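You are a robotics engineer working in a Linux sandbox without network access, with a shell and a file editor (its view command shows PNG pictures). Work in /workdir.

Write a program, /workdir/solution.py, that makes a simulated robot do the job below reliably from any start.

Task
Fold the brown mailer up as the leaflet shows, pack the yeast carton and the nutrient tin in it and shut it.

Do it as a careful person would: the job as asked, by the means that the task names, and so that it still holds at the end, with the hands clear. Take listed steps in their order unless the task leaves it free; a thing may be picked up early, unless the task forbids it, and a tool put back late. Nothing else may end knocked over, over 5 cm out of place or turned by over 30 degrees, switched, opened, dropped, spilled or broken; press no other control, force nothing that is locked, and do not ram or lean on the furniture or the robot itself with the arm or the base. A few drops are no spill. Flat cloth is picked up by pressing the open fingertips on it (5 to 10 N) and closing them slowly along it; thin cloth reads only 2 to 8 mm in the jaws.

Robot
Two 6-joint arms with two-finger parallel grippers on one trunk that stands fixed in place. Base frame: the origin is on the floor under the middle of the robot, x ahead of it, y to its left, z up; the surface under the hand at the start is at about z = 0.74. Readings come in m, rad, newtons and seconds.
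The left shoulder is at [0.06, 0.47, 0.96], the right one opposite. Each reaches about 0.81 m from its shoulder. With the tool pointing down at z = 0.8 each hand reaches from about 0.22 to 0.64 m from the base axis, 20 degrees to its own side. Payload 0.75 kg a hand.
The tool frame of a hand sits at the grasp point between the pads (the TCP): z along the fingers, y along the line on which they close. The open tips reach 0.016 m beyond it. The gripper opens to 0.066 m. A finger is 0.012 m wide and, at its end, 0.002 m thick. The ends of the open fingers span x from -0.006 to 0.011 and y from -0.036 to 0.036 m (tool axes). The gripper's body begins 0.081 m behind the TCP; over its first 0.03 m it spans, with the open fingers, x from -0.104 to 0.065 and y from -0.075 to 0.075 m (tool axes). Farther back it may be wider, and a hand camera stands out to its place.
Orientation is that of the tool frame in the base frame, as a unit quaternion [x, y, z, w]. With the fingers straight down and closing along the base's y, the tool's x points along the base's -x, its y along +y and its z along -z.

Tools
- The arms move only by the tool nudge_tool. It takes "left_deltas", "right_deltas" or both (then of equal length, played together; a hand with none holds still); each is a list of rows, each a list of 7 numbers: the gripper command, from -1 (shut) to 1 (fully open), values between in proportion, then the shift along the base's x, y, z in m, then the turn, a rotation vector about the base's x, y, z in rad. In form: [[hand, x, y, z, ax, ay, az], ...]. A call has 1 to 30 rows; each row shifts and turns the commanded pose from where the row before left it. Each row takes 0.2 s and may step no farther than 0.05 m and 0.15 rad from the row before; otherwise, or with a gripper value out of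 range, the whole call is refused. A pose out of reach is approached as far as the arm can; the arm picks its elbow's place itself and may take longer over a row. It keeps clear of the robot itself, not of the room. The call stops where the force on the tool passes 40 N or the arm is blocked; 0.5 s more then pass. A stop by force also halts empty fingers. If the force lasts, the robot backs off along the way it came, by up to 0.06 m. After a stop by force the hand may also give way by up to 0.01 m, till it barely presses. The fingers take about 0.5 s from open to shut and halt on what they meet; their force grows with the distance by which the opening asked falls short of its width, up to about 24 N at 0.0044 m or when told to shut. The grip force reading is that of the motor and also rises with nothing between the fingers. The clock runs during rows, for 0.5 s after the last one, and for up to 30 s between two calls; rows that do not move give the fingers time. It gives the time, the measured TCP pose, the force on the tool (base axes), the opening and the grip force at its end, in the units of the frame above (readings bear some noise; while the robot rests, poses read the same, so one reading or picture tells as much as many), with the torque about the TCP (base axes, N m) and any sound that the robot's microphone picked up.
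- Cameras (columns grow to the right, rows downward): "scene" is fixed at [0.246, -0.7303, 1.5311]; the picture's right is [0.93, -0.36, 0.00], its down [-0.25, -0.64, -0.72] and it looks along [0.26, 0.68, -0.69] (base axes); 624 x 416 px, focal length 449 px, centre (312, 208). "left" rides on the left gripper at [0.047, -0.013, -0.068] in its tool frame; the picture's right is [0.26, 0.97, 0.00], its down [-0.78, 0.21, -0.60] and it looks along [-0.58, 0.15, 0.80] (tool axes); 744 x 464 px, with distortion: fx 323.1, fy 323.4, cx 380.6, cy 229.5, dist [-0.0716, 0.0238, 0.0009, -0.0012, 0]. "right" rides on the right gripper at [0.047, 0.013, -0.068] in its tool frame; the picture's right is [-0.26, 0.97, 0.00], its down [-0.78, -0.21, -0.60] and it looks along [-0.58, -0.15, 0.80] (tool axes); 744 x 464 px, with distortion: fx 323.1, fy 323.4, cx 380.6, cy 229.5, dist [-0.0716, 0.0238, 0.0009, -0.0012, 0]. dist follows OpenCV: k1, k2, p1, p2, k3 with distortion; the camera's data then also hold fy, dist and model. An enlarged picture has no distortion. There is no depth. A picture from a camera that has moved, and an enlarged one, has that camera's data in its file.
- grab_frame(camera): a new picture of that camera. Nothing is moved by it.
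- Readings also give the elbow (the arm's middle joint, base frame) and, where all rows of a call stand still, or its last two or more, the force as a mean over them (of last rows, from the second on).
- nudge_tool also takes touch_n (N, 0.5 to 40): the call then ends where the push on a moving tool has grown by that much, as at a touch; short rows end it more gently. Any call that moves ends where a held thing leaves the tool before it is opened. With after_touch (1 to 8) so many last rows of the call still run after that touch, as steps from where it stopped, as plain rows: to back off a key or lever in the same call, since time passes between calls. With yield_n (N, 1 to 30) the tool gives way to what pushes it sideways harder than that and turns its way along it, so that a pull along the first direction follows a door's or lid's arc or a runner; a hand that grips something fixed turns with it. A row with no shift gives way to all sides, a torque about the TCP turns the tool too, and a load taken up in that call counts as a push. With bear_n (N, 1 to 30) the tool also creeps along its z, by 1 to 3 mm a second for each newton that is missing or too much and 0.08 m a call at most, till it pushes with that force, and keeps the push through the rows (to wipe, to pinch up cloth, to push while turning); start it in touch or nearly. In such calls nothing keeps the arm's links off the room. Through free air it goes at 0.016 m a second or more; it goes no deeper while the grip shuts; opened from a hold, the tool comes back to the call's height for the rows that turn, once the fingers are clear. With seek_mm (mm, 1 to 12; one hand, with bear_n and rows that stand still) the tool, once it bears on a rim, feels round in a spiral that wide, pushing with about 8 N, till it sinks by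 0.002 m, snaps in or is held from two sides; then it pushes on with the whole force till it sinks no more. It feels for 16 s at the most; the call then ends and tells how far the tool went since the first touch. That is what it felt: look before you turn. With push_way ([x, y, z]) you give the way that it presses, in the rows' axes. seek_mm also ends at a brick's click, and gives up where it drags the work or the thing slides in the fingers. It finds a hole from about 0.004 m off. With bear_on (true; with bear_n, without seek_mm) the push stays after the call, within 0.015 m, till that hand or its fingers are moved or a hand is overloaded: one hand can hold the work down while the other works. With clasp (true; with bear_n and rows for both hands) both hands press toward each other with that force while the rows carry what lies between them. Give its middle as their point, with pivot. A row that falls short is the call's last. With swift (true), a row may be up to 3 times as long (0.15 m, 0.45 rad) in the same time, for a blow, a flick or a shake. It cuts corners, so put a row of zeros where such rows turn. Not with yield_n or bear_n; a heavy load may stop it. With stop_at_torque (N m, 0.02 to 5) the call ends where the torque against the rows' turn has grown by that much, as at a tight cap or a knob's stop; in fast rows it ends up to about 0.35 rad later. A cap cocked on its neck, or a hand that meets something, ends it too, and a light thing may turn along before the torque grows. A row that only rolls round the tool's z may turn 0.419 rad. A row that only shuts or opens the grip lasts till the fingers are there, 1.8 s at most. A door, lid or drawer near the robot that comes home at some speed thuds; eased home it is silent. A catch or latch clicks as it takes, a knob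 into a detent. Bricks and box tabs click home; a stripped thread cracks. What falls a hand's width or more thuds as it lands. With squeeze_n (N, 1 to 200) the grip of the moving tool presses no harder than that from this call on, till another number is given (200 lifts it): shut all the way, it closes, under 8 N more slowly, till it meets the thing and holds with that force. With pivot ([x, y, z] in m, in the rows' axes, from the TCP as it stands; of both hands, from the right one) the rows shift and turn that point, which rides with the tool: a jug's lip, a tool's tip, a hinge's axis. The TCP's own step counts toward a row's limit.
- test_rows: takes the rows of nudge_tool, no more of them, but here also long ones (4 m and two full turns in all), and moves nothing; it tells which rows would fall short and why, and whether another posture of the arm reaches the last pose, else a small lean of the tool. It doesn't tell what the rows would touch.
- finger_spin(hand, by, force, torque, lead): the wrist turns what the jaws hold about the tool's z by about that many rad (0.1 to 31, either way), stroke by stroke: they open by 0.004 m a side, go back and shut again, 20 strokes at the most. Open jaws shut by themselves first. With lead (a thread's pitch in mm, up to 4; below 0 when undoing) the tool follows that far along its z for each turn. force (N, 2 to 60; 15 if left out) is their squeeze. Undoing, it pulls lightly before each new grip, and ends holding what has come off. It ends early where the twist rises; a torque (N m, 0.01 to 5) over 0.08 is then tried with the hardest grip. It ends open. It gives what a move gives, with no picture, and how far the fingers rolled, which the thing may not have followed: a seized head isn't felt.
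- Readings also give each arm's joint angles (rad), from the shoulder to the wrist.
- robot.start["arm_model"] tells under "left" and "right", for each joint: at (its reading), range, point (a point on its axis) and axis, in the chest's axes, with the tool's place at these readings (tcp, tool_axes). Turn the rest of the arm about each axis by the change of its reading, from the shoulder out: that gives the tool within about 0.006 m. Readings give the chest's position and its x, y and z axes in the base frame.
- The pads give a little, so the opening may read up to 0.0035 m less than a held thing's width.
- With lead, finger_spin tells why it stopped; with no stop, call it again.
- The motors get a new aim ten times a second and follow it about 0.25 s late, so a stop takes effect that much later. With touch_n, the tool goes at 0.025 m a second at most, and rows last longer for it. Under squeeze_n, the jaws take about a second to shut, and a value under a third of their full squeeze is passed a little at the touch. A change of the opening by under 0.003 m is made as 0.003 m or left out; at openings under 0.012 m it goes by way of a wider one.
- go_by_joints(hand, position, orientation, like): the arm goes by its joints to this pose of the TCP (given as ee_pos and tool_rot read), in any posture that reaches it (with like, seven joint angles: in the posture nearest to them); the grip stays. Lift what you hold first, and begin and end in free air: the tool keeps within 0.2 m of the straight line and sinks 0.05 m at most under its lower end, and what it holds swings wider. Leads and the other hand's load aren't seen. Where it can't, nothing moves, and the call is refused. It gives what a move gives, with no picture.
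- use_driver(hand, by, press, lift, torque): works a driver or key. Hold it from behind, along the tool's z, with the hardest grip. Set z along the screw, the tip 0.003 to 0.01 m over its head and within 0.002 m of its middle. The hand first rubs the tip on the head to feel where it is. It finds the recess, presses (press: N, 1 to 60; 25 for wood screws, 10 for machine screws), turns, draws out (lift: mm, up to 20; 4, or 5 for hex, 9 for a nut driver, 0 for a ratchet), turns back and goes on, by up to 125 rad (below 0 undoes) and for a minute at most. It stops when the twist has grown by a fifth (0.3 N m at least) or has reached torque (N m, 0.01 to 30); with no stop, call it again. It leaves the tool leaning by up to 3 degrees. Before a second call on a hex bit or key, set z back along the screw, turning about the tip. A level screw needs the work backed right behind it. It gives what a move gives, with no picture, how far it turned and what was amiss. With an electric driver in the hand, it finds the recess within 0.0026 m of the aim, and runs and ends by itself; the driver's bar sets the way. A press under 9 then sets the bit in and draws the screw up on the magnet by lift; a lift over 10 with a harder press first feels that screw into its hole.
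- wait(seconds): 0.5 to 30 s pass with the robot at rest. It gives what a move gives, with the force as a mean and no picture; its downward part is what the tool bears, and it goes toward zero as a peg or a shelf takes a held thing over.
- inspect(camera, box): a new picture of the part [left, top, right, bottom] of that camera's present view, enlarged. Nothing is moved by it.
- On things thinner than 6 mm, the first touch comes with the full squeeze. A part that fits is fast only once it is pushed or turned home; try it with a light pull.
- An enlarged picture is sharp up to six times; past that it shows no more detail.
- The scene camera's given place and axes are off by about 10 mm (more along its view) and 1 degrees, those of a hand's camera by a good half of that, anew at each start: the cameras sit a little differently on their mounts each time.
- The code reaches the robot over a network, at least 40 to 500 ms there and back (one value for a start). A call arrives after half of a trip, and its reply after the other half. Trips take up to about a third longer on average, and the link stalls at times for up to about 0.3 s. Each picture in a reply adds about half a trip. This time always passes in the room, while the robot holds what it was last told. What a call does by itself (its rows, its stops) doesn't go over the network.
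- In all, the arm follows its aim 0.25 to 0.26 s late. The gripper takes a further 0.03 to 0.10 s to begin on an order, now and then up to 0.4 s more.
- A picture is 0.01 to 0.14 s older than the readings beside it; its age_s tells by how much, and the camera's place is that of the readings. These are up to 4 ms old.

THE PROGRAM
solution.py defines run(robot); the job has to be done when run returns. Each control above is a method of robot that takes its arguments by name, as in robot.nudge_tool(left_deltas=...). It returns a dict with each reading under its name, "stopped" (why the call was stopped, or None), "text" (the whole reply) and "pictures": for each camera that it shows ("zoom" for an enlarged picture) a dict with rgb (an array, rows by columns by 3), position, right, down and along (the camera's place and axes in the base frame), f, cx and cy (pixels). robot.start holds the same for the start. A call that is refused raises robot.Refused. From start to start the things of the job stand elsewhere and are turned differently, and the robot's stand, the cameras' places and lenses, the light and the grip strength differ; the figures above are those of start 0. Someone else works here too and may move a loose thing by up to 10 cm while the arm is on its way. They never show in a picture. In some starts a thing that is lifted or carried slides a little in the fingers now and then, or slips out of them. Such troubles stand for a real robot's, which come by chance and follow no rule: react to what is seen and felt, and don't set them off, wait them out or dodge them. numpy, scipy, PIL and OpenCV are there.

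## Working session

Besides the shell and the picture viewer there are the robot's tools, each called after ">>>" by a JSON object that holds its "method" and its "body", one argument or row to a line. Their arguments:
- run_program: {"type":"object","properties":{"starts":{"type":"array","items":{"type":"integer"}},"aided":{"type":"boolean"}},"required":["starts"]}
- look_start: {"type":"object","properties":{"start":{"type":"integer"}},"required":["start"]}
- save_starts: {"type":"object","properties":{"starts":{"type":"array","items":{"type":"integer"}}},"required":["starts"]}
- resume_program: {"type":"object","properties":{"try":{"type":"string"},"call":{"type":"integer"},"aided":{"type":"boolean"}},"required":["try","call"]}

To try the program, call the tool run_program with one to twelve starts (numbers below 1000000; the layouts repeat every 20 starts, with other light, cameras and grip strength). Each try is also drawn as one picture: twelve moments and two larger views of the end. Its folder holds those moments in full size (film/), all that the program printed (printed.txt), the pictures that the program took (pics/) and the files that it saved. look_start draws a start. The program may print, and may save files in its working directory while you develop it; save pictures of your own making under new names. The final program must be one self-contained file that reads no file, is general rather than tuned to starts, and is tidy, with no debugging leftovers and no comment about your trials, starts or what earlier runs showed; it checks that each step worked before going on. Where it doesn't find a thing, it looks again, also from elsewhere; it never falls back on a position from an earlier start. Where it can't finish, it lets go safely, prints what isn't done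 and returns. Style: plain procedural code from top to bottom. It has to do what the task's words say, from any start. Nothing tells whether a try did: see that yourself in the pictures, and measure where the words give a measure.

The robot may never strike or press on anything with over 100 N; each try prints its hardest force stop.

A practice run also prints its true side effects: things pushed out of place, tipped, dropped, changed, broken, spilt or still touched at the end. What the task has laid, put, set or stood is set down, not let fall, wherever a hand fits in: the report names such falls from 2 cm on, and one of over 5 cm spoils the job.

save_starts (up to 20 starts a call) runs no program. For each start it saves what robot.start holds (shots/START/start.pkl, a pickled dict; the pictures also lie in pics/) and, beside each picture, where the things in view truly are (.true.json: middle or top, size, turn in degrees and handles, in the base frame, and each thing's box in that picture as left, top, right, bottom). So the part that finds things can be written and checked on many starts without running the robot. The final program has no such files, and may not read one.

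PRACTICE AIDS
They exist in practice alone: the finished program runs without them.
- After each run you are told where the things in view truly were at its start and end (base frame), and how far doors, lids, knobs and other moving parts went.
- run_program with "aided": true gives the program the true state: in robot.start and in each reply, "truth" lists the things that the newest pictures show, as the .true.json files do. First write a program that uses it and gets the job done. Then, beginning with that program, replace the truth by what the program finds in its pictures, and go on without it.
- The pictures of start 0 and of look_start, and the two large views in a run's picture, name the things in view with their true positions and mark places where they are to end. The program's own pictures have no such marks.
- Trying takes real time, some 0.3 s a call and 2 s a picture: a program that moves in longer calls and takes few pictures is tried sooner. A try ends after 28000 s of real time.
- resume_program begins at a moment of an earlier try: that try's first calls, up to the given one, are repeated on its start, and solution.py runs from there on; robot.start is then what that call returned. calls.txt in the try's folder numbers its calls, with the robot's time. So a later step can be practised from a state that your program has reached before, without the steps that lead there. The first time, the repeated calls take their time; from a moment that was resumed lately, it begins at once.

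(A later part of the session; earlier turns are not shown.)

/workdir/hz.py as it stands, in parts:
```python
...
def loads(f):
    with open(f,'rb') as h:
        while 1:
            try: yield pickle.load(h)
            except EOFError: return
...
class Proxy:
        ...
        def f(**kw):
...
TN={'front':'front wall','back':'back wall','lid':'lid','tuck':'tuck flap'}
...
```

View /workdir/v/s1.png

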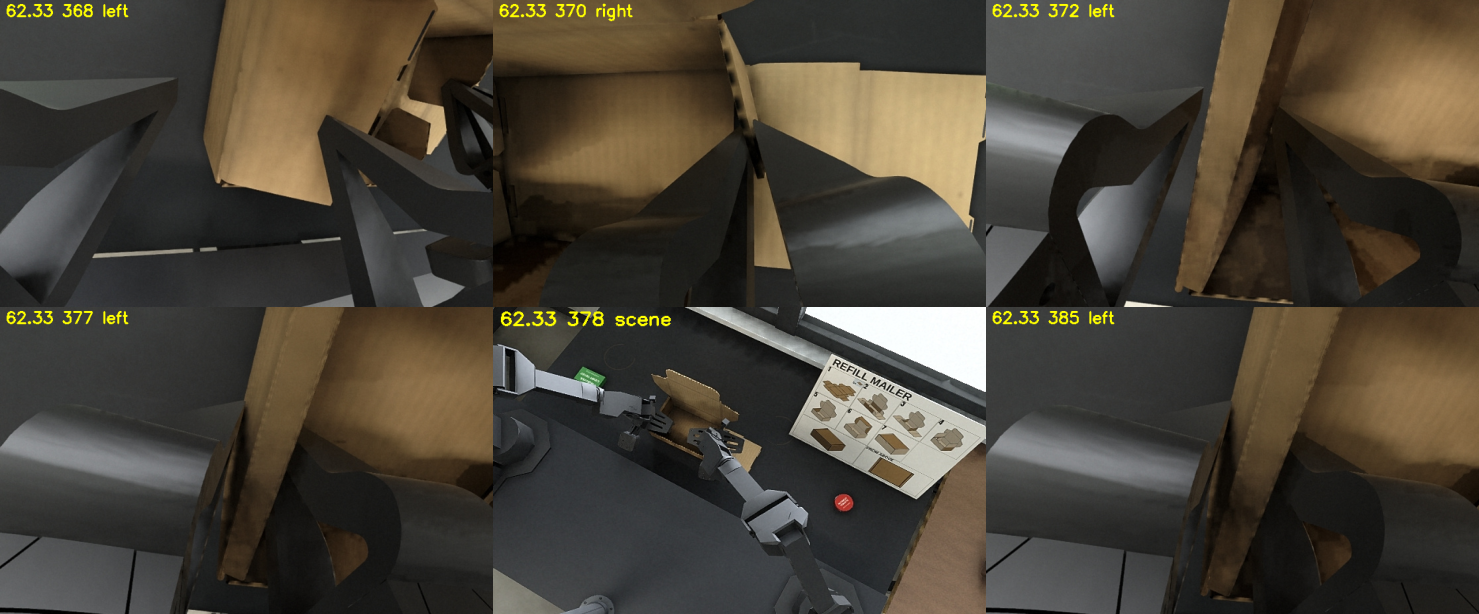

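```bash
cd /workdir && cat > t21.py <<'E'
import sys
from hz import *
for d in sorted(glob.glob('runs/05[5-9]_*')+glob.glob('runs/06*')):
    if not os.path.exists(d+'/views.pk'): continue
    B=None;out=[]
    for n,camera,picture,reply,(arm,place,fold),T,stack in loads(d+'/views.pk'):
        if 'lock_side' not in stack or not T: continue
        g=lambda s:T[TN[s]]['now']
        if T[TN['back']]['n']==n: B=(g('back'),n)
        if 'lead_through' in stack and ('lower_side' in stack or 'swing_side' not in stack):
            h=camera
            out.append('%s#%d cmd%.0f B%.1f(%d) F%.1f Lid%.1f t%.0f i%.0f'%(h[0],n,fold['back'],B[0],n-B[1],g('front'),g('lid'),g(h+' top'),g(h+' inner')) if B else '')
    print(d[5:],' | '.join(out[:3]))
E
python3 t21.py
```

```text
055_start21 
055_start22 
055_start23 
055_start24 
055_start26 
055_start27 
055_start31 
055_start36 
056_start22 
056_start23 
056_start24 
056_start26 
056_start31 
056_start36 
057_start22 
057_start23 
057_start24 
057_start25 
057_start26 
057_start28 
057_start29 
057_start36 
058_start28 l#386 cmd88 B82.5(8) F86.1 Lid0.2 t99 i60
059_start28 l#384 cmd91 B83.6(7) F86.0 Lid0.2 t99 i60 | l#431 cmd91 B83.3(7) F85.1 Lid0.2 t72 i90 | r#529 cmd88 B87.9(0) F90.2 Lid0.1 t99 i57
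060_start28 l#386 cmd90 B83.5(8) F86.0 Lid0.2 t99 i60
061_start30 l#381 cmd90 B82.5(8) F85.8 Lid0.1 t98 i61
061_start32 l#418 cmd90 B90.0(0) F86.2 Lid-0.2 t99 i59 | r#516 cmd88 B87.8(0) F89.9 Lid-0.2 t99 i56
061_start33 l#385 cmd90 B90.3(0) F86.2 Lid2.6 t98 i61 | r#622 cmd88 B87.9(0) F90.2 Lid2.4 t99 i55
061_start34 l#407 cmd90 B83.4(7) F86.9 Lid0.2 t99 i58 | r#499 cmd88 B87.9(0) F90.3 Lid0.1 t99 i60
061_start37 l#401 cmd90 B90.0(2) F87.1 Lid-0.2 t98 i62 | r#498 cmd88 B87.9(0) F89.3 Lid-0.3 t99 i56
061_start38 l#396 cmd90 B82.0(9) F86.2 Lid18.4 t99 i59 | r#572 cmd88 B88.0(8) F89.4 Lid16.6 t152 i18 | r#646 cmd88 B88.3(0) F88.6 Lid16.5 t122 i51
061_start39 l#406 cmd90 B84.9(8) F86.5 Lid6.8 t98 i62 | r#488 cmd88 B87.7(0) F89.3 Lid1.2 t99 i59
061_start40 l#466 cmd90 B83.7(8) F86.4 Lid-0.7 t99 i58 | r#563 cmd88 B88.0(0) F89.8 Lid-0.5 t98 i59
062_start25 l#433 cmd90 B90.3(0) F86.9 Lid5.4 t98 i60 | r#513 cmd88 B87.8(0) F89.7 Lid5.3 t99 i58
062_start26 l#386 cmd90 B83.8(7) F86.0 Lid-0.9 t98 i59 | r#481 cmd88 B87.8(0) F89.1 Lid-0.5 t99 i58
062_start30 l#367 cmd90 B82.5(8) F86.1 Lid-0.1 t99 i60 | r#447 cmd88 B87.8(0) F89.8 Lid-0.1 t99 i56
062_start33 l#372 cmd90 B91.3(0) F86.2 Lid2.2 t74 i87 | l#445 cmd90 B90.4(0) F86.0 Lid1.0 t60 i101 | l#516 cmd90 B91.3(0) F86.1 Lid1.0 t56 i105
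062_start37 l#412 cmd90 B90.7(2) F87.2 Lid3.5 t98 i59 | r#491 cmd88 B87.9(0) F89.5 Lid3.4 t98 i60
062_start38 l#377 cmd90 B84.1(8) F86.0 Lid-0.8 t99 i60 | r#470 cmd88 B87.8(0) F89.8 Lid-0.6 t99 i60
062_start39 l#465 cmd90 B83.2(8) F87.1 Lid3.3 t99 i60 | r#546 cmd88 B87.9(0) F89.4 Lid3.2 t99 i58
062_start40 l#382 cmd90 B83.2(9) F86.0 Lid3.8 t99 i60 | r#472 cmd88 B88.1(0) F89.7 Lid3.7 t99 i55
```

```bash
cd /workdir && cat src/b_model.py src/c_vision.py src/d_prepare.py
```

```text
# ---------------------------------------------------------------- the mailer's shape

BOARD = 0.0029


def arc(u, v, radius, start, end, count):
    return [(u + radius * cos(a), v + radius * sin(a)) for a in np.linspace(start, end, count)]


def die_cut():
    """Each panel's parent, a point of its crease, the way it extends and its outline (given in mm)."""
    def mirrored(half, by):
        return half + [(u * by[0], v * by[1]) for u, v in half[::-1]]

    panels = {"base": (None, (0, 0), (1, 0), mirrored([(-61.5, 93.3), (61.5, 93.3)], (1, -1)))}
    for name, parent, u, half in (
            ("front", "base", -61.5, [(-61.5, 90), (-121.7, 90)] + arc(-121.7, 0, 10.6, 90, 15, 4)),
            ("back", "base", 61.5, [(61.5, 90), (121.7, 90), (121.7, 83.6), (122.8, 83.6)]),
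            ("lid", "back", 122.8, [(122.8, 82), (242.4, 82)]),
            ("tuck", "lid", 242.4, [(242.4, 76.9)] + arc(274.5, 56, 20.9, 90, 0, 5))):
        panels[name] = (parent, (u, 0), (np.sign(u), 0), mirrored(half, (1, -1)))
    ear = [(64.4, 90), (64.4, 142.4), (68, 146.4), (103.9, 146.4), (117.6, 121.6), (119.5, 90)]
    wing = [(124.2, 82), (130, 98.9), (143.7, 113.3), (158.2, 123.8), (174.9, 133.1), (216.3, 133.1), (234.2, 82)]
    inner = [(58.4, 161.1), (55.5, 218.7), (43.8, 218.7), (42.2, 221.8), (22.2, 221.8), (20.6, 218.7)]
    for hand, s in SIDE.items():
        for name, parent, outline in (
                ("front ear", "front", [(-u, v) for u, v in ear]), ("back ear", "back", ear), ("wing", "lid", wing),
                ("outer", "base", mirrored([(61.5, 93.3), (62.6, 99), (62.6, 154.1)], (-1, 1))),
                ("top", hand + " outer", mirrored([(58.4, 154.1), (58.4, 161.1)], (-1, 1))),
                ("inner", hand + " top", mirrored(inner, (-1, 1)))):
            panels[hand + " " + name] = (parent, (0, s * outline[0][1]), (0, s), [(u, s * v) for u, v in outline])
    return {name: SimpleNamespace(parent=parent, crease=np.r_[at, 0] / 1000, way=np.r_[way, 0.0], outline=np.array(outline) / 1000)
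            for name, (parent, at, way, outline) in panels.items()}


PANELS = die_cut()
NAMES = list(PANELS)
SLOTS = [np.array([(19.3, 83.8), (45.1, 83.8), (45.1, 88.6), (19.3, 88.6)]) * (a, b) / 1000 for a in (1, -1) for b in (1, -1)]
SHAPES = list(enumerate(panel.outline for panel in PANELS.values()))


def chart_cell(points):
    return np.clip(np.round((points[..., :2] + (0.13, 0.23)) * 4000), 0, (1759, 1839)).astype(np.int32)


def draw_chart():
    """The flat blank as a raster of panel numbers."""
    chart = np.full((1840, 1760), -1, np.int16)
    for number, outline in SHAPES + [(-1, slot) for slot in SLOTS]:
        cv2.fillPoly(chart, [chart_cell(outline)], number)
    return chart


CHART = draw_chart()


def panel_at(points):
    cell = chart_cell(points)
    return CHART[cell[..., 1], cell[..., 0]]


def sample_edges():
    """Points along the cut edges and the backs of the creases, with their panel, direction and outward normal."""
    rows = []
    for number, outline in SHAPES + [(0, slot) for slot in SLOTS]:
        parent = PANELS[NAMES[number]].parent
        for a, b in zip(outline, np.roll(outline, -1, 0)):
            length = np.linalg.norm(b - a)
            count, along = round(length / 0.003), (b - a) / length
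            for point in a + np.outer((np.arange(count) + 0.5) / max(count, 1), b - a):
                for out in (along[::-1] * (1, -1), along[::-1] * (-1, 1)):
                    beyond = panel_at(point + 0.0007 * out)
                    if beyond < 0:
                        rows.append(np.r_[point, 0, along, 0, out, 0, number, 1])
                    elif NAMES[beyond] == parent:
                        rows.append(np.r_[point, -0.001, along, 0, out, -1, number, 0])
    rows = np.array(rows)
    return SimpleNamespace(at=rows[:, :3], along=rows[:, 3:6], out=rows[:, 6:9], panel=rows[:, 9].astype(int), cut=rows[:, 10] > 0)


EDGES = sample_edges()


def box_axes(place=None):
    return turn(UP * (S.place if place is None else place)[2])


def spot(u, v, z=0.0):
    """A point of the mailer's frame in the robot's."""
    return np.r_[S.place[:2], TABLE] + box_axes() @ (u, v, z)


def panel_poses(place, fold):
    """For each panel, the rotation and shift that take it from the flat blank to where it is."""
    poses = {"base": (box_axes(place), np.r_[place[:2], TABLE + BOARD / 2])}
    for name in NAMES[1:]:
        panel = PANELS[name]
        R, t = poses[panel.parent]
        bend = turn(np.radians(fold[name]) * np.array([panel.way[1], -panel.way[0], 0]))
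        poses[name] = (R @ bend, t + R @ (panel.crease - bend @ panel.crease))
    return np.array([R for R, _ in poses.values()]), np.array([t for _, t in poses.values()])


def placed(poses, panel, points):
    return np.einsum("nij,nj->ni", poses[0][panel], points) + poses[1][panel]


def cast(origin, rays, poses):
    """The first panel that each ray meets, or -1."""
    first, nearest = np.full(len(rays), -1), np.full(len(rays), 9.0)
    for (number, outline), R, t in zip(SHAPES, *poses):
        o, (u, v, w) = (origin - t) @ R, R.T @ rays.T
        far = (np.sign(o[2]) * BOARD / 2 - o[2]) / (w + 1e-12)
        u, v, low, high = o[0] + u * far, o[1] + v * far, outline.min(0), outline.max(0)
        hit = np.flatnonzero((u > low[0]) & (u < high[0]) & (v > low[1]) & (v < high[1]) & (far > 0) & (far < nearest))
        hit = hit[panel_at(np.c_[u[hit], v[hit]]) == number]
        first[hit], nearest[hit] = number, far[hit]
    return first


# ---------------------------------------------------------------- seeing

def box_corners(x, y, z):
    return np.array([(a, b, c) for a in x for b in y for c in z], float)


def hand_hulls(gap):
    """Convex pieces of a hand, measured from the middle between its fingertips: two fingers, then the body."""
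    fingers = [np.vstack([box_corners((-wide, wide), (s * gap / 2, s * (gap / 2 + thick)), (z,))
                          for z, wide, thick in ((0, 0.006, 0.003), (-0.066, 0.03, 0.028), (-0.097, 0.035, 0.045))])
               for s in (1, -1)]
    return fingers + [box_corners((-0.104, 0.065), (-0.075, 0.075), (-0.097, -0.16)),
                      box_corners((-0.05, 0.05), (-0.05, 0.05), (-0.16, -0.25))]


def pixels(view, points):
    x, y, z = np.moveaxis((points - view.origin) @ view.axes, -1, 0)
    x, y = x / np.maximum(z, 1e-3), y / np.maximum(z, 1e-3)
    r = np.minimum(x * x + y * y, 2.5)
    k1, k2, p1, p2, _ = view.dist
    gain = 1 + k1 * r + k2 * r * r
    bent = np.stack([x * gain + 2 * p1 * x * y + p2 * (r + 2 * x * x), y * gain + 2 * p2 * x * y + p1 * (r + 2 * y * y)], -1)
    return np.where(z[..., None] > 0.01, bent * view.K.diagonal()[:2] + view.K[:2, 2], -999)


def rays_through(view, points):
    flat = cv2.undistortPointsIter(points.reshape(-1, 1, 2).astype(float), view.K, view.dist, None, None, (3, 12, 1e-6))
    return np.c_[flat[:, 0], np.ones(len(flat))] @ view.axes.T


def pick(image, points, outside=0):
    points = np.atleast_2d(points.T).T.astype(np.float32)
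    grid = points if points.ndim == 3 else points[:, None]
    values = cv2.remap(image, grid[..., 0], grid[..., 1], cv2.INTER_LINEAR, borderValue=outside)
    return values if points.ndim == 3 else values[:, 0]


def camera_pose(view, offset, mount):
    p, R, _ = forward(S.arm[view.camera], view.q + offset)
    return p + R @ (view.seat + mount[:3]), R @ turn(mount[3:]) @ view.seat_axes


def make_view(camera, picture):
    """A picture with its camera's best known pose, a measure of brownness and a mask of the hands."""
    rgb = np.float32(picture["rgb"])
    r, g, b = np.moveaxis(cv2.blur(rgb, (3, 3)), -1, 0)
    tint = (r - b) / (r + b + 20)
    card = (tint > S.neutral.setdefault(camera, np.percentile(tint, 25)) + 0.12) & (g > 0.5 * r) & (g < 1.08 * r) & (g - b > 0.3 * (r - g))
    glare = (r > 245) & ~card
    view = SimpleNamespace(
        camera=camera, rgb=picture["rgb"], origin=np.array(picture["position"]), dist=np.array(picture.get("dist", np.zeros(5))),
        axes=Rotation.from_matrix(np.c_[picture["right"], picture["down"], picture["along"]]).as_matrix(),
        K=np.array([[picture["f"], 0, picture["cx"]], [0, picture.get("fy", picture["f"]), picture["cy"]], [0, 0, 1]]),
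        brown=np.minimum(rgb[..., 0], 20 + 5 * np.clip(rgb[..., 0] - rgb[..., 2], 0, None)),
        card=card.astype(np.uint8), hidden=np.zeros(card.shape, np.uint8))
    if camera in HANDS:
        p, R = read_pose(camera)
        view.q, view.seat, view.seat_axes = motors(camera), (view.origin - p) @ R, R.T @ view.axes
        view.origin, view.axes = camera_pose(view, S.arm[camera].offset, S.arm[camera].mount)
    for hand in HANDS:
        p, R = true_pose(hand)
        for hull in hand_hulls(S.reply[hand + "_finger_gap"])[:2 if hand == camera else 4]:
            cloud = np.vstack([hull[:, None] * share + hull * (1 - share) for share in (0.25, 0.5)]).reshape(-1, 3)
            corners = pixels(view, cloud @ R.T + p)
            corners = corners[corners[:, 0] != -999]
            if len(corners):
                outline = cv2.convexHull(np.clip(corners, -4000, 4000).astype(np.int32))
                cv2.fillConvexPoly(view.hidden, outline, 1)
                cv2.polylines(view.hidden, [outline], True, 1, 14)
    rows, columns = (2 + 5 * index for index in np.nonzero((view.hidden | glare)[2::5, 2::5] == 0))
    view.rays, view.on_card, view.shade = rays_through(view, np.c_[columns, rows]), card[rows, columns], np.log(r[rows, columns] + 10)
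    return view


def look(camera):
    return make_view(camera, S.robot.grab_frame(camera=camera)["pictures"][camera])


def outline_in(view, poses):
    """The edge samples that show against the room: their panel, place on it, pixel, direction and outward normal."""
    R, at = poses[0][EDGES.panel], placed(poses, EDGES.panel, EDGES.at)
    along, out = (np.einsum("nij,nj->ni", R, part) for part in (EDGES.along, EDGES.out))
    sight = (view.origin - at) / np.linalg.norm(view.origin - at, axis=1)[:, None]
    facing = np.sum(sight * R[:, :, 2], 1)
    face = EDGES.at + np.outer(np.sign(facing) * EDGES.cut, UP * BOARD / 2)
    lit = EDGES.cut & (out[:, 2] > 0.4) & (np.sum(sight * out, 1) > 0)  # a cut that faces up is as bright as the card
    corner = np.where(lit[:, None], face * (1, 1, -1), face)
    at = placed(poses, EDGES.panel, corner)
    p = pixels(view, at)
    tangent = pixels(view, at + 1e-4 * along) - p
    tangent /= np.linalg.norm(tangent, axis=1)[:, None] + 1e-12
    normal = tangent[:, ::-1] * (1, -1)
    normal *= np.sign(np.sum(normal * (pixels(view, at + 1e-4 * out) - p), 1))[:, None]
    inside = cast(view.origin, placed(poses, EDGES.panel, face - 0.0025 * EDGES.out) - view.origin, poses)
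    free = (pick(view.hidden, p, outside=1) == 0) & np.where(EDGES.cut, (inside == EDGES.panel) & (np.abs(facing) > 0.1), inside >= 0)
    for beyond in (1.5, 4):
        free &= cast(view.origin, rays_through(view, p + beyond * normal), poses) < 0
    return EDGES.panel[free], corner[free], p[free], tangent[free], normal[free]


def match_edges(view, poses, reach):
    """Find the card's rim in the picture, within reach pixels of where it should show."""
    panel, corner, p, tangent, normal = outline_in(view, poses)
    if not len(panel):
        return SimpleNamespace(panel=panel, corner=corner, at=p, normal=normal, sought=panel)
    steps = np.arange(-reach - 2, reach + 2.1, 0.5)
    line = p[:, None] + normal[:, None] * steps[:, None]
    profile = sum(pick(view.brown, line + tangent[:, None] * aside) for aside in (-1.5, 0, 1.5)) / 3
    drop = (profile[:, :-4] - profile[:, 4:]) * (pick(view.hidden, line[:, 2:-2], outside=1) == 0)
    best = np.clip(np.argmax(drop * (1 - 0.3 * (steps[2:-2] / reach) ** 2), 1), 1, drop.shape[1] - 2)
    a, b, c = (drop[np.arange(len(best)), best + k] for k in (-1, 0, 1))
    shift = steps[best + 2] - 0.35 + 0.5 * np.clip(0.5 * (a - c) / np.minimum(a - 2 * b + c, -1e-6), -1, 1)
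    found = b > 12
    return SimpleNamespace(panel=panel[found], corner=corner[found], at=(p + normal * shift[:, None])[found], normal=normal[found], sought=panel)


def fit_mailer(views, place, fold, loose, slack, reaches):
    """Fit the mailer's place and the loose folds to the views. loose gives each fold's doubt in degrees, slack
    that of the place and of the cameras' positions and axes. The views keep their fitted poses."""
    names = list(loose)
    doubt = np.r_[slack[0], slack[0], 6 * slack[0], [loose[name] for name in names], np.tile(np.repeat(slack[1:], 3), len(views))]
    given = [(view.origin, view.axes) for view in views]

    def apply(x):
        for view, (origin, axes), change in zip(views, given, x[3 + len(names):].reshape(-1, 6)):
            view.origin, view.axes = origin + change[:3], turn(change[3:]) @ axes
        return place + x[:3], {**fold, **{name: fold[name] + change for name, change in zip(names, x[3:])}}

    def misses(x):
        poses = panel_poses(*apply(x * doubt))
        return np.concatenate([np.sum((pixels(view, placed(poses, m.panel, m.corner)) - m.at) * m.normal, 1)
                               for view, m in zip(views, matches)])

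    x = np.zeros(len(doubt))
    for reach in reaches:
        poses = panel_poses(*apply(x * doubt))
        matches = [match_edges(view, poses, reach) for view in views]
        miss = misses(x)
        J = np.array([(misses(x + 1e-3 * unit) - miss) / 1e-3 for unit in np.eye(len(x))]).T
        step = np.zeros(len(x))
        for width in (0.7, 0.5, 0.3, 0.2):
            weight = 0.25 / (1 + ((miss + J @ step) / (reach * width)) ** 2) ** 2
            step = -np.linalg.solve(J.T @ (J * weight[:, None]) + np.eye(len(x)), J.T @ (weight * miss) + x)
        x = x + step
    near = np.abs(misses(x)) < 1.5
    place, fold = apply(x * doubt)
    return SimpleNamespace(place=place, fold=fold, count=near.sum(), share=near.sum() / max(1, sum(len(m.sought) for m in matches)))


def misfit(views, place, fold, shaded=False):
    """How badly the mailer, so placed and folded, explains the views: it should cover what is brown and, if shaded, show each panel in one shade."""
    poses, total = panel_poses(place, fold), 0.0
    for view in views:
        panel = cast(view.origin, view.rays, poses)
        total += np.sum((panel >= 0) != view.on_card)
        for number in range(len(NAMES) * shaded):
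            shade = view.shade[(panel == number) & view.on_card]
            total += np.minimum(4 * np.abs(shade - shade.mean()), 0.8).sum() if len(shade) else 0
    return total


def search_place(views, place, fold):
    best = misfit(views, place, fold)
    for step in (0.03, 0.015, 0.007, 0.003):
        while True:
            near = [place + way * step * (1, 1, 6) for way in np.vstack([np.eye(3), -np.eye(3)])]
            scores = [misfit(views, other, fold) for other in near]
            if min(scores) > best - 4:
                break
            place, best = near[np.argmin(scores)], min(scores)
    return place


def search_folds(views, place, fold, names):
    """Try each named fold through its range; it leaves what is expected only for a clearly better fit."""
    expected = fold
    for changes in (np.arange(-120, 121, 8), np.arange(-12, 13, 3)):
        for name in names:
            angles = np.unique(np.clip(fold[name] + changes, 0, 104))
            scores = [misfit(views, place, {**fold, name: angle}, "ear" in name) + 0.15 * abs(angle - expected[name]) for angle in angles]
            fold = {**fold, name: angles[np.argmin(scores)]}
    return {name: expected[name] if "ear" in name and abs(angle - expected[name]) < 27 else angle for name, angle in fold.items()}


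def find_blank(views):
    """Search the table for the flat blank's shape."""
    cell = 0.004
    x, y = np.meshgrid(np.arange(-0.2, 0.9, cell), np.arange(-0.7, 0.7, cell), indexing="ij")
    votes = np.zeros(x.shape, np.float32)
    for view in views:
        p = pixels(view, np.stack([x, y, np.full(x.shape, TABLE)], -1))
        trust = 1 if view.camera in HANDS else 0.3
        votes += trust * np.where(pick(view.card, p), 1, -0.5) * (pick(view.hidden, p, outside=1) == 0)
    around = np.stack(np.meshgrid(*[np.arange(-80, 81) * cell] * 2, 0, indexing="ij"), -1)[:, :, 0]
    best = (-np.inf, None)
    for yaw in np.radians(np.arange(-90, 91, 3)):
        shape = (panel_at(around @ turn(UP * yaw)) >= 0).astype(np.float32)
        score = cv2.matchTemplate(votes, 1.5 * shape - 0.5 * cv2.dilate(shape, np.ones((11, 11))), cv2.TM_CCORR)
        i, j = np.unravel_index(score.argmax(), score.shape)
        if score[i, j] > best[0]:
            best = (score[i, j], np.array([x[i + 80, 0], y[0, j + 80], yaw]))
    return best[1]


def fit_arms(views):
    """From views of the flat blank, find each arm's joint offsets, each camera's seat and the blank's place."""
    seen = []
    for view in views:
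        fit = fit_mailer([view], S.place, S.fold, {}, (1e-6, 0.02, 0.1), (40, 30, 20, 12, 8, 5, 3, 3))
        if fit.count > 120 and fit.share > 0.75:
            seen.append(view)
    if min(sum(view.camera == hand for view in seen) for hand in HANDS) < 4:
        return False
    doubt = np.r_[np.tile(np.r_[0.012, 0.008, 0.008, 0.03, 0.015, 0.02, [0.004] * 3, [0.008] * 3], 2), 0.02, 0.02, 0.05]
    middle = spot(0, 0)

    def misses(x):
        y, parts = x * doubt, [0.4 * x]
        for view in seen:
            own = y[12 * HANDS.index(view.camera):]
            origin, axes = camera_pose(view, own[:6], own[6:12])
            moved = turn(UP * y[26])
            error = turn_between(moved @ view.axes, axes)
            shift = origin - (middle + moved @ (view.origin - middle) + (y[24], y[25], 0))
            parts += [1000 * (shift + np.cross(error, 0.13 * axes[:, 2])), 100 * error]
        return np.concatenate(parts)

    fit = least_squares(misses, np.zeros(27), loss="soft_l1")
    if np.percentile(np.abs(fit.fun), 90) > 1.3:
        return False
    y = fit.x * doubt
    for hand, own in zip(HANDS, y[:24].reshape(2, 12)):
        arm = S.arm[hand]
        arm.offset, arm.mount = own[:6], own[6:]
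        arm.goal = dict(arm.goal, **dict(zip("pR", forward(arm, arm.q + arm.offset))))
    S.place = S.place + y[24:]
    return True


# ---------------------------------------------------------------- keeping track of the mailer

# Places (x, y, turn) of the mailer at which both arms reach what a step needs.
NEAR_PLACE, FAR_PLACE, LEFT_PLACE, MID_PLACE = np.array([(0.332, 0.07, 0), (0.383, 0.125, 0), (0.33, 0.15, 0), (0.36, 0.09, 0)])

# Fingertip place (u, v, z), heading and lean of the left hand for each calibration view; the right hand mirrors them.
SURVEY = (((-0.05, 0.16, 0.13), -45, (0, 0)), ((-0.06, 0.13, 0.07), 0, (-15, -25)), ((0.04, 0.19, 0.08), -90, (25, 10)),
          ((0.12, 0.13, 0.10), -150, (10, -10)), ((0.05, 0.13, 0.07), -100, (-15, -25)), ((0.0, 0.2, 0.07), -70, (5, -40)))


def grip_pose(heading, lean=(0, 0)):
    """An attitude given in the mailer's frame."""
    return box_axes() @ attitude(heading, lean)


def viewing(hand, target, bearing, distance=0.38):
    """The pose from which the hand's camera, looking along bearing, sees the target clear of the fingers."""
    s = SIDE[hand]
    R = turn(UP * np.radians(bearing - 10 * s)) @ attitude(0, (12, 0))
    return dict(p=target - R @ (distance * np.array([-0.40, 0.11 * s, 0.91]) + (0.047, -0.013 * s, -0.084)), R=R, gap=OPEN, load=NO_LOAD)


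def overlooking(hand, bearing=80):
    x, y = np.clip(S.place[:2], (0.33, 0.03), (0.42, 0.2))
    return viewing(hand, np.array([x, y + 0.05 * SIDE[hand], TABLE]), -SIDE[hand] * bearing)


def look_from_both(poses):
    follow({hand: route(hand, pose) for hand, pose in poses.items()}, rest=4)
    return [look(hand) for hand in HANDS]


def man_posts():
    """Bring each arm whose commanded pose has become uncertain to its post above the mailer."""
    for hand in HANDS:
        if S.arm[hand].adrift:
            with suppress(Unfinished):
                move(hand, overlooking(hand))
            with suppress(S.robot.Refused):
                take_post(hand, overlooking(hand))


def locate_blank():
    for bearing in (60, 85, 45):
        views = look_from_both({hand: overlooking(hand, bearing) for hand in HANDS})
        fit = fit_mailer(views, find_blank(views + [look("scene")]), S.fold, {}, (0.02, 0.006, 0.03), (30, 20, 12, 8, 5, 3))
        if fit.count > 150 and fit.share > 0.6:
            S.place = fit.place
            return
    raise Unfinished("the flat mailer was not found")


def calibrate_arms():
    for _ in range(3):
        locate_blank()
        views = []
        for (u, v, z), heading, lean in SURVEY:
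            views += look_from_both({hand: dict(p=np.r_[NEAR_PLACE[:2], TABLE] + (u, s * v, z), R=attitude(s * heading, (lean[0], s * lean[1])))
                                     for hand, s in SIDE.items()})
        if fit_arms(views):
            return
    raise Unfinished("the cameras' views of the flat mailer did not agree")


def judge(views, changed, free):
    """The better of two fits: one that starts from the expected folds, one from those that a search finds."""
    place = search_place(views, S.place, S.fold)
    found = search_folds(views, place, S.fold, changed)
    starts = [found] + [S.fold] * any(abs(found[name] - S.fold[name]) > 8 for name in changed)
    fits = [fit_mailer([copy(view) for view in views], place, fold, dict.fromkeys([*changed, *free], 3), (0.006, 0.0007, 0.003), (12, 8, 5, 3, 3))
            for fold in starts]
    return fits[-1] if fits[-1].share > fits[0].share + 0.03 else fits[0]


def examine(*changed):
    """Measure the mailer's place and the folds that may have changed. Where the views don't fit, look from elsewhere."""
    free = ["front", "back", "lid"] if S.fold["left inner"] < 80 else ["lid"]
    locked = [f"{hand} {name}" for hand in HANDS for name in ("outer", "top") if S.fold[hand + " inner"] > 80]
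    changed = [name for name in changed if name not in locked]
    man_posts()
    for bearing in (80, 55, 100):
        fit = judge(look_from_both({hand: overlooking(hand, bearing) for hand in HANDS}), changed + free * (bearing != 80), free)
        if fit.count > 60 and fit.share > 0.56:
            S.place, S.fold = fit.place, fit.fold
            return
    raise Unfinished("the mailer does not look as it should")


def check_unmoved(hand, unsure=()):
    """Make sure by this hand's camera that nobody has moved the mailer. Returns the view and the folds that fit it."""
    views = [look(hand)]
    fold = search_folds(views, S.place, S.fold, unsure)
    here, elsewhere = (misfit(views, place, fold) / len(views[0].rays) for place in (S.place, search_place(views, S.place, fold)))
    if here > 1.5 * elsewhere + 0.035:
        raise Unfinished("the mailer has been moved")
    return views, fold


def glance(hand, loose={}):
    """Correct the mailer's place, and the loose folds, by what this hand's camera sees."""
    views, fold = check_unmoved(hand, [name for name in loose if loose[name] > 10])
    fit = fit_mailer(views, S.place, fold, loose, (0.003, 0.0003, 0.002), (16, 10, 6, 4, 3))
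    if fit.count > 60 and fit.share > 0.6:
        S.place, S.fold = fit.place, fit.fold


def withdraw():
    """After a mishap: let go and draw back into free air, first the hand at work, then the one that holds the mailer down."""
    for hand in (S.busy, OTHER[S.busy]):
        opened = dict(S.arm[hand].goal, gap=min(S.reply[hand + "_finger_gap"] + 0.02, OPEN), load=NO_LOAD)
        free = backed(opened, np.clip(TABLE + 0.2 - opened["p"][2], 0.03, 0.07), step=0.015)
        with suppress(Unfinished):
            move(hand, dict(load=NO_LOAD), opened, rest=3)
        for stop in (free, lifted(free, 0.05), overlooking(hand)):
            with suppress(Unfinished):
                move(hand, stop, squeeze_n=200)
    man_posts()


def attempt(step, *arguments):
    try:
        step(*arguments)
    except Unfinished:
        withdraw()
```

```bash
cd /workdir && cat src/f_lid.py src/g_goods.py; cat ed.py
```

```text
def straighten_lid(hand):
    """Bend the lid back with the shut fingers, so that its wing no longer hangs over the side."""
    R = grip_pose(-SIDE[hand] * 90, (30, 0))

    def posed(angle, clear=0.004):
        axes, t = panel_pose("lid", {"lid": angle})
        return dict(p=axes @ (0.225, SIDE[hand] * 0.055, clear) + t, R=R, gap=0, fold={"lid": angle})

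    before = posed(S.fold["lid"], 0.025)
    arrive(hand, backed(before, 0.08), before, within=0.003)
    work(hand, *map(posed, np.linspace(S.fold["lid"], -0.6 * S.fold["lid"] - 6, 14)), rest=15)
    work(hand, dict(before, step=0.01), backed(before, 0.08))
    S.fold["lid"] = 2


def fold_wing(hand, top=160):
    """Pinch a wing and turn it square to the lid, then push it on with the outer finger, so that it rests square."""
    s, wing = SIDE[hand], hand + " wing"
    grip = (0.193, s * 0.118), 180 + s * 25, -s
    pinch(hand, wing, *grip, {"lid": 4}, gap=0.045)
    lid = S.fold["lid"]
    move(hand, *[pinching(wing, {wing: angle, "lid": slant}, *grip) for angle, slant in np.linspace((S.fold[wing], lid), (92, max(lid, 9)), 16)])
    R = S.arm[hand].goal["R"]

    def pushed(angle, gap=0.04):
        folds = {wing: angle, "lid": lid + 12 * min(0, cos(angle))}
        axes, t = panel_pose(wing, folds)
        inward = box_axes() @ (0.006 * min(0, cos(angle)), -s * gap / 2, 0)
        return dict(p=axes @ np.r_[grip[0], -BOARD / 2] + t + inward, R=R, gap=gap, fold=folds)

    move(hand, dict(gap=0.012), pushed(92))
    work(hand, *map(pushed, np.linspace(92, top, 12)), rest=18)
    work(hand, *map(pushed, np.linspace(top, 75, 9)))
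    free = backed(S.arm[hand].goal, 0.05, step=0.02)
    move(hand, free, dict(p=free["p"] + box_axes() @ (-0.03, s * 0.06, 0.03)))
    S.fold.update({wing: sprung(top), "lid": lid})


def crease_tuck(hand):
    """Pinch the tuck flap and turn it square to the lid."""
    grip = (0.2544, SIDE[hand] * 0.02), 180, -SIDE[hand]
    pinch(hand, "tuck", *grip, {"lid": 4})
    lid = S.fold["lid"]
    work(hand, *[dict(pinching("tuck", {"tuck": angle, "lid": lid - 0.03 * angle}, *grip), load=pressing(2)) for angle in np.linspace(0, 88, 20)], rest=15)
    work(hand, *[pinching("tuck", {"tuck": angle}, *grip) for angle in np.linspace(88, 42, 8)])
    unpinch(hand, 0.05)
    S.fold.update(tuck=42, lid=lid)


def hold_ridge(hand):
    """Press the tray on the table from outside: one fingertip on top of a side wall, the other against its face."""
    s = SIDE[hand]
    down = dict(p=spot(-0.025, s * 0.091, 0.0575), R=grip_pose(0, (0, -s * 60)), gap=0.012)
    beside = down["p"] + box_axes() @ (0, s * 0.012, 0.005)
    move(hand, backed(dict(down, p=beside), 0.07), rest=2)
    check_unmoved(hand)
    arrive(hand, dict(p=beside, step=0.02))
    move(hand, dict(p=down["p"] + 0.005 * UP, step=0.004), dict(down, step=0.003), dict(load=pressing(4)), rest=1)
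    if np.linalg.norm(true_pose(hand)[0] - down["p"]) > 0.006:
        raise Unfinished("the hand did not settle on the side wall")
    move(hand, dict(load=pressing(15)))


def straddling(hand, lid, tuck, lean, force):
    """The pose with the front fingertip on the tuck flap, pushing toward the lid's crease, and the other one at the lid."""
    folds = {"lid": lid, "tuck": tuck}
    (axes, t), (lid_axes, lid_t) = panel_pose("tuck", folds), panel_pose("lid", folds)
    R, across = grip_pose(-SIDE[hand] * 90, (lean, 0)), box_axes() @ (cos(lean), 0, sin(lean))
    front = axes @ (np.interp(lid, (30, 66), (0.2814, 0.2774)), SIDE[hand] * 0.02, -BOARD / 2) + t
    strut = lid_axes @ (0.1228, SIDE[hand] * 0.02, 0) + lid_t - front
    gap = ((lid_t - front) @ lid_axes[:, 2] - BOARD / 2) / (across @ lid_axes[:, 2]) + np.interp(lid, (10, 24), (0.012, 0.001))
    load = pushing(force * strut / np.linalg.norm(strut), -across * gap / 2) + pushing(np.interp(lid, (20, 30), (0, 1.5)) * lid_axes[:, 2], across * gap / 2)
    return dict(p=front + across * gap / 2, R=R, gap=gap, fold=folds, load=load)


def shut_lid(hand):
    """One fingertip folds the tuck flap and leads it inside the front wall, the other pushes the lid down after it."""
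    def on_lid(lid, lean, gap, force=0):
        axes, t = panel_pose("lid", {"lid": lid})
        p = axes @ (0.205, SIDE[hand] * 0.02, -BOARD / 2) + t - box_axes() @ (cos(lean), 0, sin(lean)) * gap / 2
        return dict(p=p, R=grip_pose(-SIDE[hand] * 90, (lean, 0)), gap=gap, load=pressing(force), fold={"lid": lid, "tuck": 90 + (90 - lid) * 0.4})

    lid, tuck = S.fold["lid"], S.fold["tuck"]
    first = straddling(hand, lid, tuck - 6, 10, 0)
    arrive(hand, backed(first, 0.045), backed(first, 0.004), within=0.0015)
    keys = np.array([(0, lid, tuck - 6, 10, 0), (3, lid, tuck + 10, 8, 3), (12, lid + 2, 80, 4, 4), (20, max(lid + 4, 22), 100, 0, 4),
                     (30, 44, 110, 6, 3), (35, 54, 114, 14, 3), (39, 62, 115, 19, 3), (43, 69, 113, 22, 3), (44, 70, 112, 22, 3)])
    trail = np.zeros(3)
    for leg in (keys[:5], keys[4:6], keys[5:7], keys[6:8], keys[7:]):
        poses = [straddling(hand, *key[1:]) for key in between(leg, 1)[1:]]
        work(hand, *[dict(pose, p=pose["p"] + trail) for pose in poses], rest=1)
        trail = np.clip(trail + 0.7 * (poses[-1]["p"] - true_pose(hand)[0]), -0.01, 0.01)
    work(hand, dict(on_lid(73, 20, 0.064, 2), step=0.005), *[on_lid(angle, 12, OPEN, 3) for angle in np.linspace(77, 91, 6)], on_lid(91, 12, OPEN, 6), rest=3)
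    let_go(OTHER[hand])
    move(hand, on_lid(92, 12, OPEN, 7), rest=12)
    let_go(hand)
    S.fold.update(lid=90, tuck=90)


# ---------------------------------------------------------------- the goods

# Each one's hand, shape, width between the jaws, berth (u, v) in the tray and a place on the table clear of the folding.
GOODS = {
    "yeast carton": SimpleNamespace(
        hand="left", shape=box_corners((-0.0425, 0.0425), (-0.025, 0.025), (0, 0.018)), width=0.05, berth=(0.004, 0.032), aside=(0.37, 0.455)),
    "nutrient tin": SimpleNamespace(
        hand="right", shape=np.array([(x, y, z) for x, y in arc(0, 0, 0.026, 0, 345, 24) for z in (0, 0.019)]), width=0.052,
        berth=(0.004, -0.031), aside=(0.32, -0.33))}
COMPASS = np.array(arc(0, 0, 1, 0, 345, 24))
PACKING_LEAN = 19  # keeps the hand off the standing lid


def colour_mask(view, name):
    rgb = cv2.blur(np.float32(view.rgb), (3, 3)) + 6
    r, g, b = np.moveaxis(rgb / np.median((rgb / rgb[..., 1:2])[view.card == 0], 0), -1, 0)
    mask = (g > 1.22 * r) & (g > 1.15 * b) if name == "yeast carton" else (r > 1.6 * g) & (g - b < 0.22 * (r - g))
    return cv2.morphologyEx(mask.astype(np.uint8), cv2.MORPH_CLOSE, np.ones((3, 3)))


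def patches_in(view, name):
    """The patches of the thing's colour on the table, largest first: their pixels, place and the size of a pixel there."""
    count, labels, sizes, middles = cv2.connectedComponentsWithStats(colour_mask(view, name))
    patches = []
    for label in 1 + np.argsort(-sizes[1:, cv2.CC_STAT_AREA])[:8]:
        ray = rays_through(view, middles[label])[0]
        depth = (TABLE + 0.012 - view.origin[2]) / ray[2]
        (x, y, _), scale = view.origin + depth * ray, depth / view.K[0, 0]
        if depth > 0 and 0.1 < x < 0.75 and abs(y) < 0.57 and sizes[label, cv2.CC_STAT_AREA] * scale ** 2 > 0.0002:
            patches.append(SimpleNamespace(points=np.argwhere(labels == label)[:, ::-1], at=(x, y), scale=scale))
    return patches


def good_in(view, name):
    """The place (x, y, turn) at which the thing's shape fits a patch of its colour, or None."""
    def misses(x):
        corners = pixels(view, GOODS[name].shape @ turn(UP * x[2]).T + (x[0], x[1], TABLE))
        return ((corners @ COMPASS.T).max(0) - np.sum(rim * COMPASS, 1))[free] * patch.scale

    for patch in patches_in(view, name):
        rim = patch.points[np.argmax(patch.points @ COMPASS.T, 0)]
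        free = pick(view.hidden, rim + 3 * COMPASS, outside=1) == 0
        if free.sum() > 14:
            fit = min((least_squares(misses, np.r_[patch.at, yaw], x_scale=(1, 1, 20), max_nfev=30) for yaw in (0, 1, 2)), key=lambda fit: fit.cost)
            if np.mean(fit.fun ** 2) < 0.0025 ** 2:
                return fit.x
    return None


def grasping(x, y, heading, lean):
    return dict(p=np.array([x, y, TABLE + 0.006]), R=turn(UP * np.radians(heading)) @ attitude(0, (-lean, 0)))


def packing(u, v, lean=PACKING_LEAN):
    return grasping(*spot(u, v)[:2], 180 + np.degrees(S.place[2]), lean)


def look_at(hand, x, y, distance):
    """A view of a place on the table; into the folded tray it is taken from straight above."""
    u, v, _ = (np.array([x, y, TABLE]) - spot(0, 0)) @ box_axes()
    if S.fold["left inner"] > 80 and abs(u) < 0.07 and abs(v) < 0.09:
        above = backed(packing(0.025, np.clip(v, -0.025, 0.025), 27), 0.145, gap=OPEN)
        move(hand, backed(packing(-0.02, SIDE[hand] * 0.12), 0.18, gap=OPEN), above, rest=4)
        view = look(hand)
        move(hand, backed(packing(-0.02, SIDE[hand] * 0.12), 0.18), overlooking(hand))
        return view
    bearing = np.interp(x, (0.36, 0.46), (80, 30))
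    move(hand, viewing(hand, np.array([np.clip(x, 0.3, 0.5), y, TABLE]), -SIDE[hand] * bearing, distance), rest=4)
    return look(hand)


def find_good(name):
    """Look where the thing was seen last, then over the mailer and along its side of the table, following any glimpse of its colour."""
    hand = GOODS[name].hand
    s = SIDE[hand]
    likely = [S.goods[name][:2]] if name in S.goods else [patch.at for patch in patches_in(look("scene"), name)[:1]]
    for x, y in likely + [(0.4, 0.32 * s), S.place[:2], (0.28, 0.42 * s), (0.5, 0.2 * s), (0.33, 0.08 + 0.2 * s)]:
        for distance in (0.34, 0.38):
            view = look_at(hand, x, y, distance)
            seen, patches = good_in(view, name), patches_in(view, name)
            if seen is not None:
                S.goods[name] = seen
                return
            if not patches:
                break
            x, y = patches[0].at
    raise Unfinished(f"the {name} was not found")


def leeway(hand, pose):
    """How well a pose keeps off the joints' limits, the arm's full stretch and the robot's stand; 1 is ample."""
    arm = S.arm[hand]
    try:
        q = posture(arm, pose["p"], pose["R"])
    except Unfinished:
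        return -1
    body = np.vstack(hand_hulls(OPEN)[:3]) @ pose["R"].T + pose["p"]
    return min(4 * min(*(q - arm.limits[:, 0]), *(arm.limits[:, 1] - q), q[2] - 0.35, q[4] - 0.15), 40 * (body[:, 0].min() - 0.172), 1)


def choose_grasp(name):
    """Heading and lean with which to take the thing; the lean for packing and a hand turned from the leaflet come first."""
    hand, (x, y, yaw) = GOODS[name].hand, S.goods[name]
    headings = np.degrees(yaw) + np.array([0, 180]) if name == "yeast carton" else (150, 90, 0)
    return max(((heading, lean) for lean in (PACKING_LEAN, 0, 30) for heading in headings), key=lambda way: leeway(hand, grasping(x, y, *way)))


def take(name):
    """Grip the thing gently, after a last look from just above it. Returns the hand's lean."""
    hand = GOODS[name].hand
    heading, lean = choose_grasp(name)
    near = backed(grasping(*S.goods[name][:2], heading, lean), 0.09, gap=OPEN)
    arrive(hand, lifted(near, 0.08), near, within=0.003)
    seen = good_in(look(hand), name)
    if seen is None or np.linalg.norm(seen[:2] - S.goods[name][:2]) > 0.03:
        raise Unfinished(f"the {name} is not where it was")
    if name == "yeast carton":
        heading += (np.degrees(seen[2]) - heading + 90) % 180 - 90
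    grasp = grasping(*seen[:2], heading, lean)
    arrive(hand, backed(grasp, 0.025), within=0.0015)
    arrive(hand, dict(grasp, step=0.008), within=0.0015)
    move(hand, dict(gap=0), rest=8, squeeze_n=6)
    return lean


def carry(name, *stops):
    hand = GOODS[name].hand
    for stop in stops:
        if abs(S.reply[hand + "_finger_gap"] - GOODS[name].width) > 0.012:
            raise Unfinished(f"the {name} is not in the hand")
        move(hand, stop, step=0.02, rest=1, carrying=True)
        S.goods[name][:2] = S.arm[hand].goal["p"][:2]


def put_down(name, pose):
    hand = GOODS[name].hand
    carry(name, lifted(pose, 0.012))
    settle(hand, within=0.002)
    carry(name, dict(pose, step=0.003), dict(load=pressing(2)))
    move(hand, dict(gap=GOODS[name].width + 0.006, load=NO_LOAD), rest=4)
    move(hand, backed(pose, 0.03, step=0.01), backed(pose, 0.13), squeeze_n=200)


def put_aside(name, lean):
    hand = GOODS[name].hand
    carry(name, lifted(S.arm[hand].goal, 0.012, step=0.004))
    put_down(name, grasping(*GOODS[name].aside, -SIDE[hand] * 90, lean))


def move_aside(name):
    put_aside(name, take(name))


def put_in_tray(name):
    """Carry the thing low to the tray's side, and only there lift it over the wall.
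    What can't be taken with the lean for packing is first set down where it can."""
    hand, (u, v), lean = GOODS[name].hand, GOODS[name].berth, take(name)
    if lean != PACKING_LEAN:
        return put_aside(name, lean)
    beside, passing = SIDE[hand] * 0.22, u - np.interp(S.fold[hand + " wing"], (10, 50), (0.012, 0.04))
    carry(name, lifted(S.arm[hand].goal, 0.015, step=0.004), lifted(packing(u, beside), 0.015),
          *[lifted(packing(*at), 0.082) for at in ((u, beside), (passing, beside), (passing, v), (u - 0.008, v))])
    settle(hand, within=0.002)
    put_down(name, lifted(packing(u, v), BOARD))


def lies_in_tray(name):
    """Whether the thing lies on the tray's floor, clear of where the lid's wings and tuck flap go."""
    x, y, yaw = S.goods[name]
    u, v, _ = ((GOODS[name].shape @ turn(UP * yaw).T + (x, y, TABLE) - spot(0, 0)) @ box_axes()).T
    return u.min() > -0.051 and u.max() < 0.063 and np.abs(v).max() < 0.078
def sub(p,a,b,n=1):
    s=open(p).read();assert a in s,(p,a);open(p,'w').write(s.replace(a,b) if n==0 else s.replace(a,b,n))
def cut(p,a,b,new):
    s=open(p).read();i=s.index(a);j=s.index(b,i) if b else len(s);open(p,'w').write(s[:i]+new+s[j:])
import glob
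A,B,V,P,F,L,G,J=sorted(glob.glob('/workdir/src/*.py'))
```

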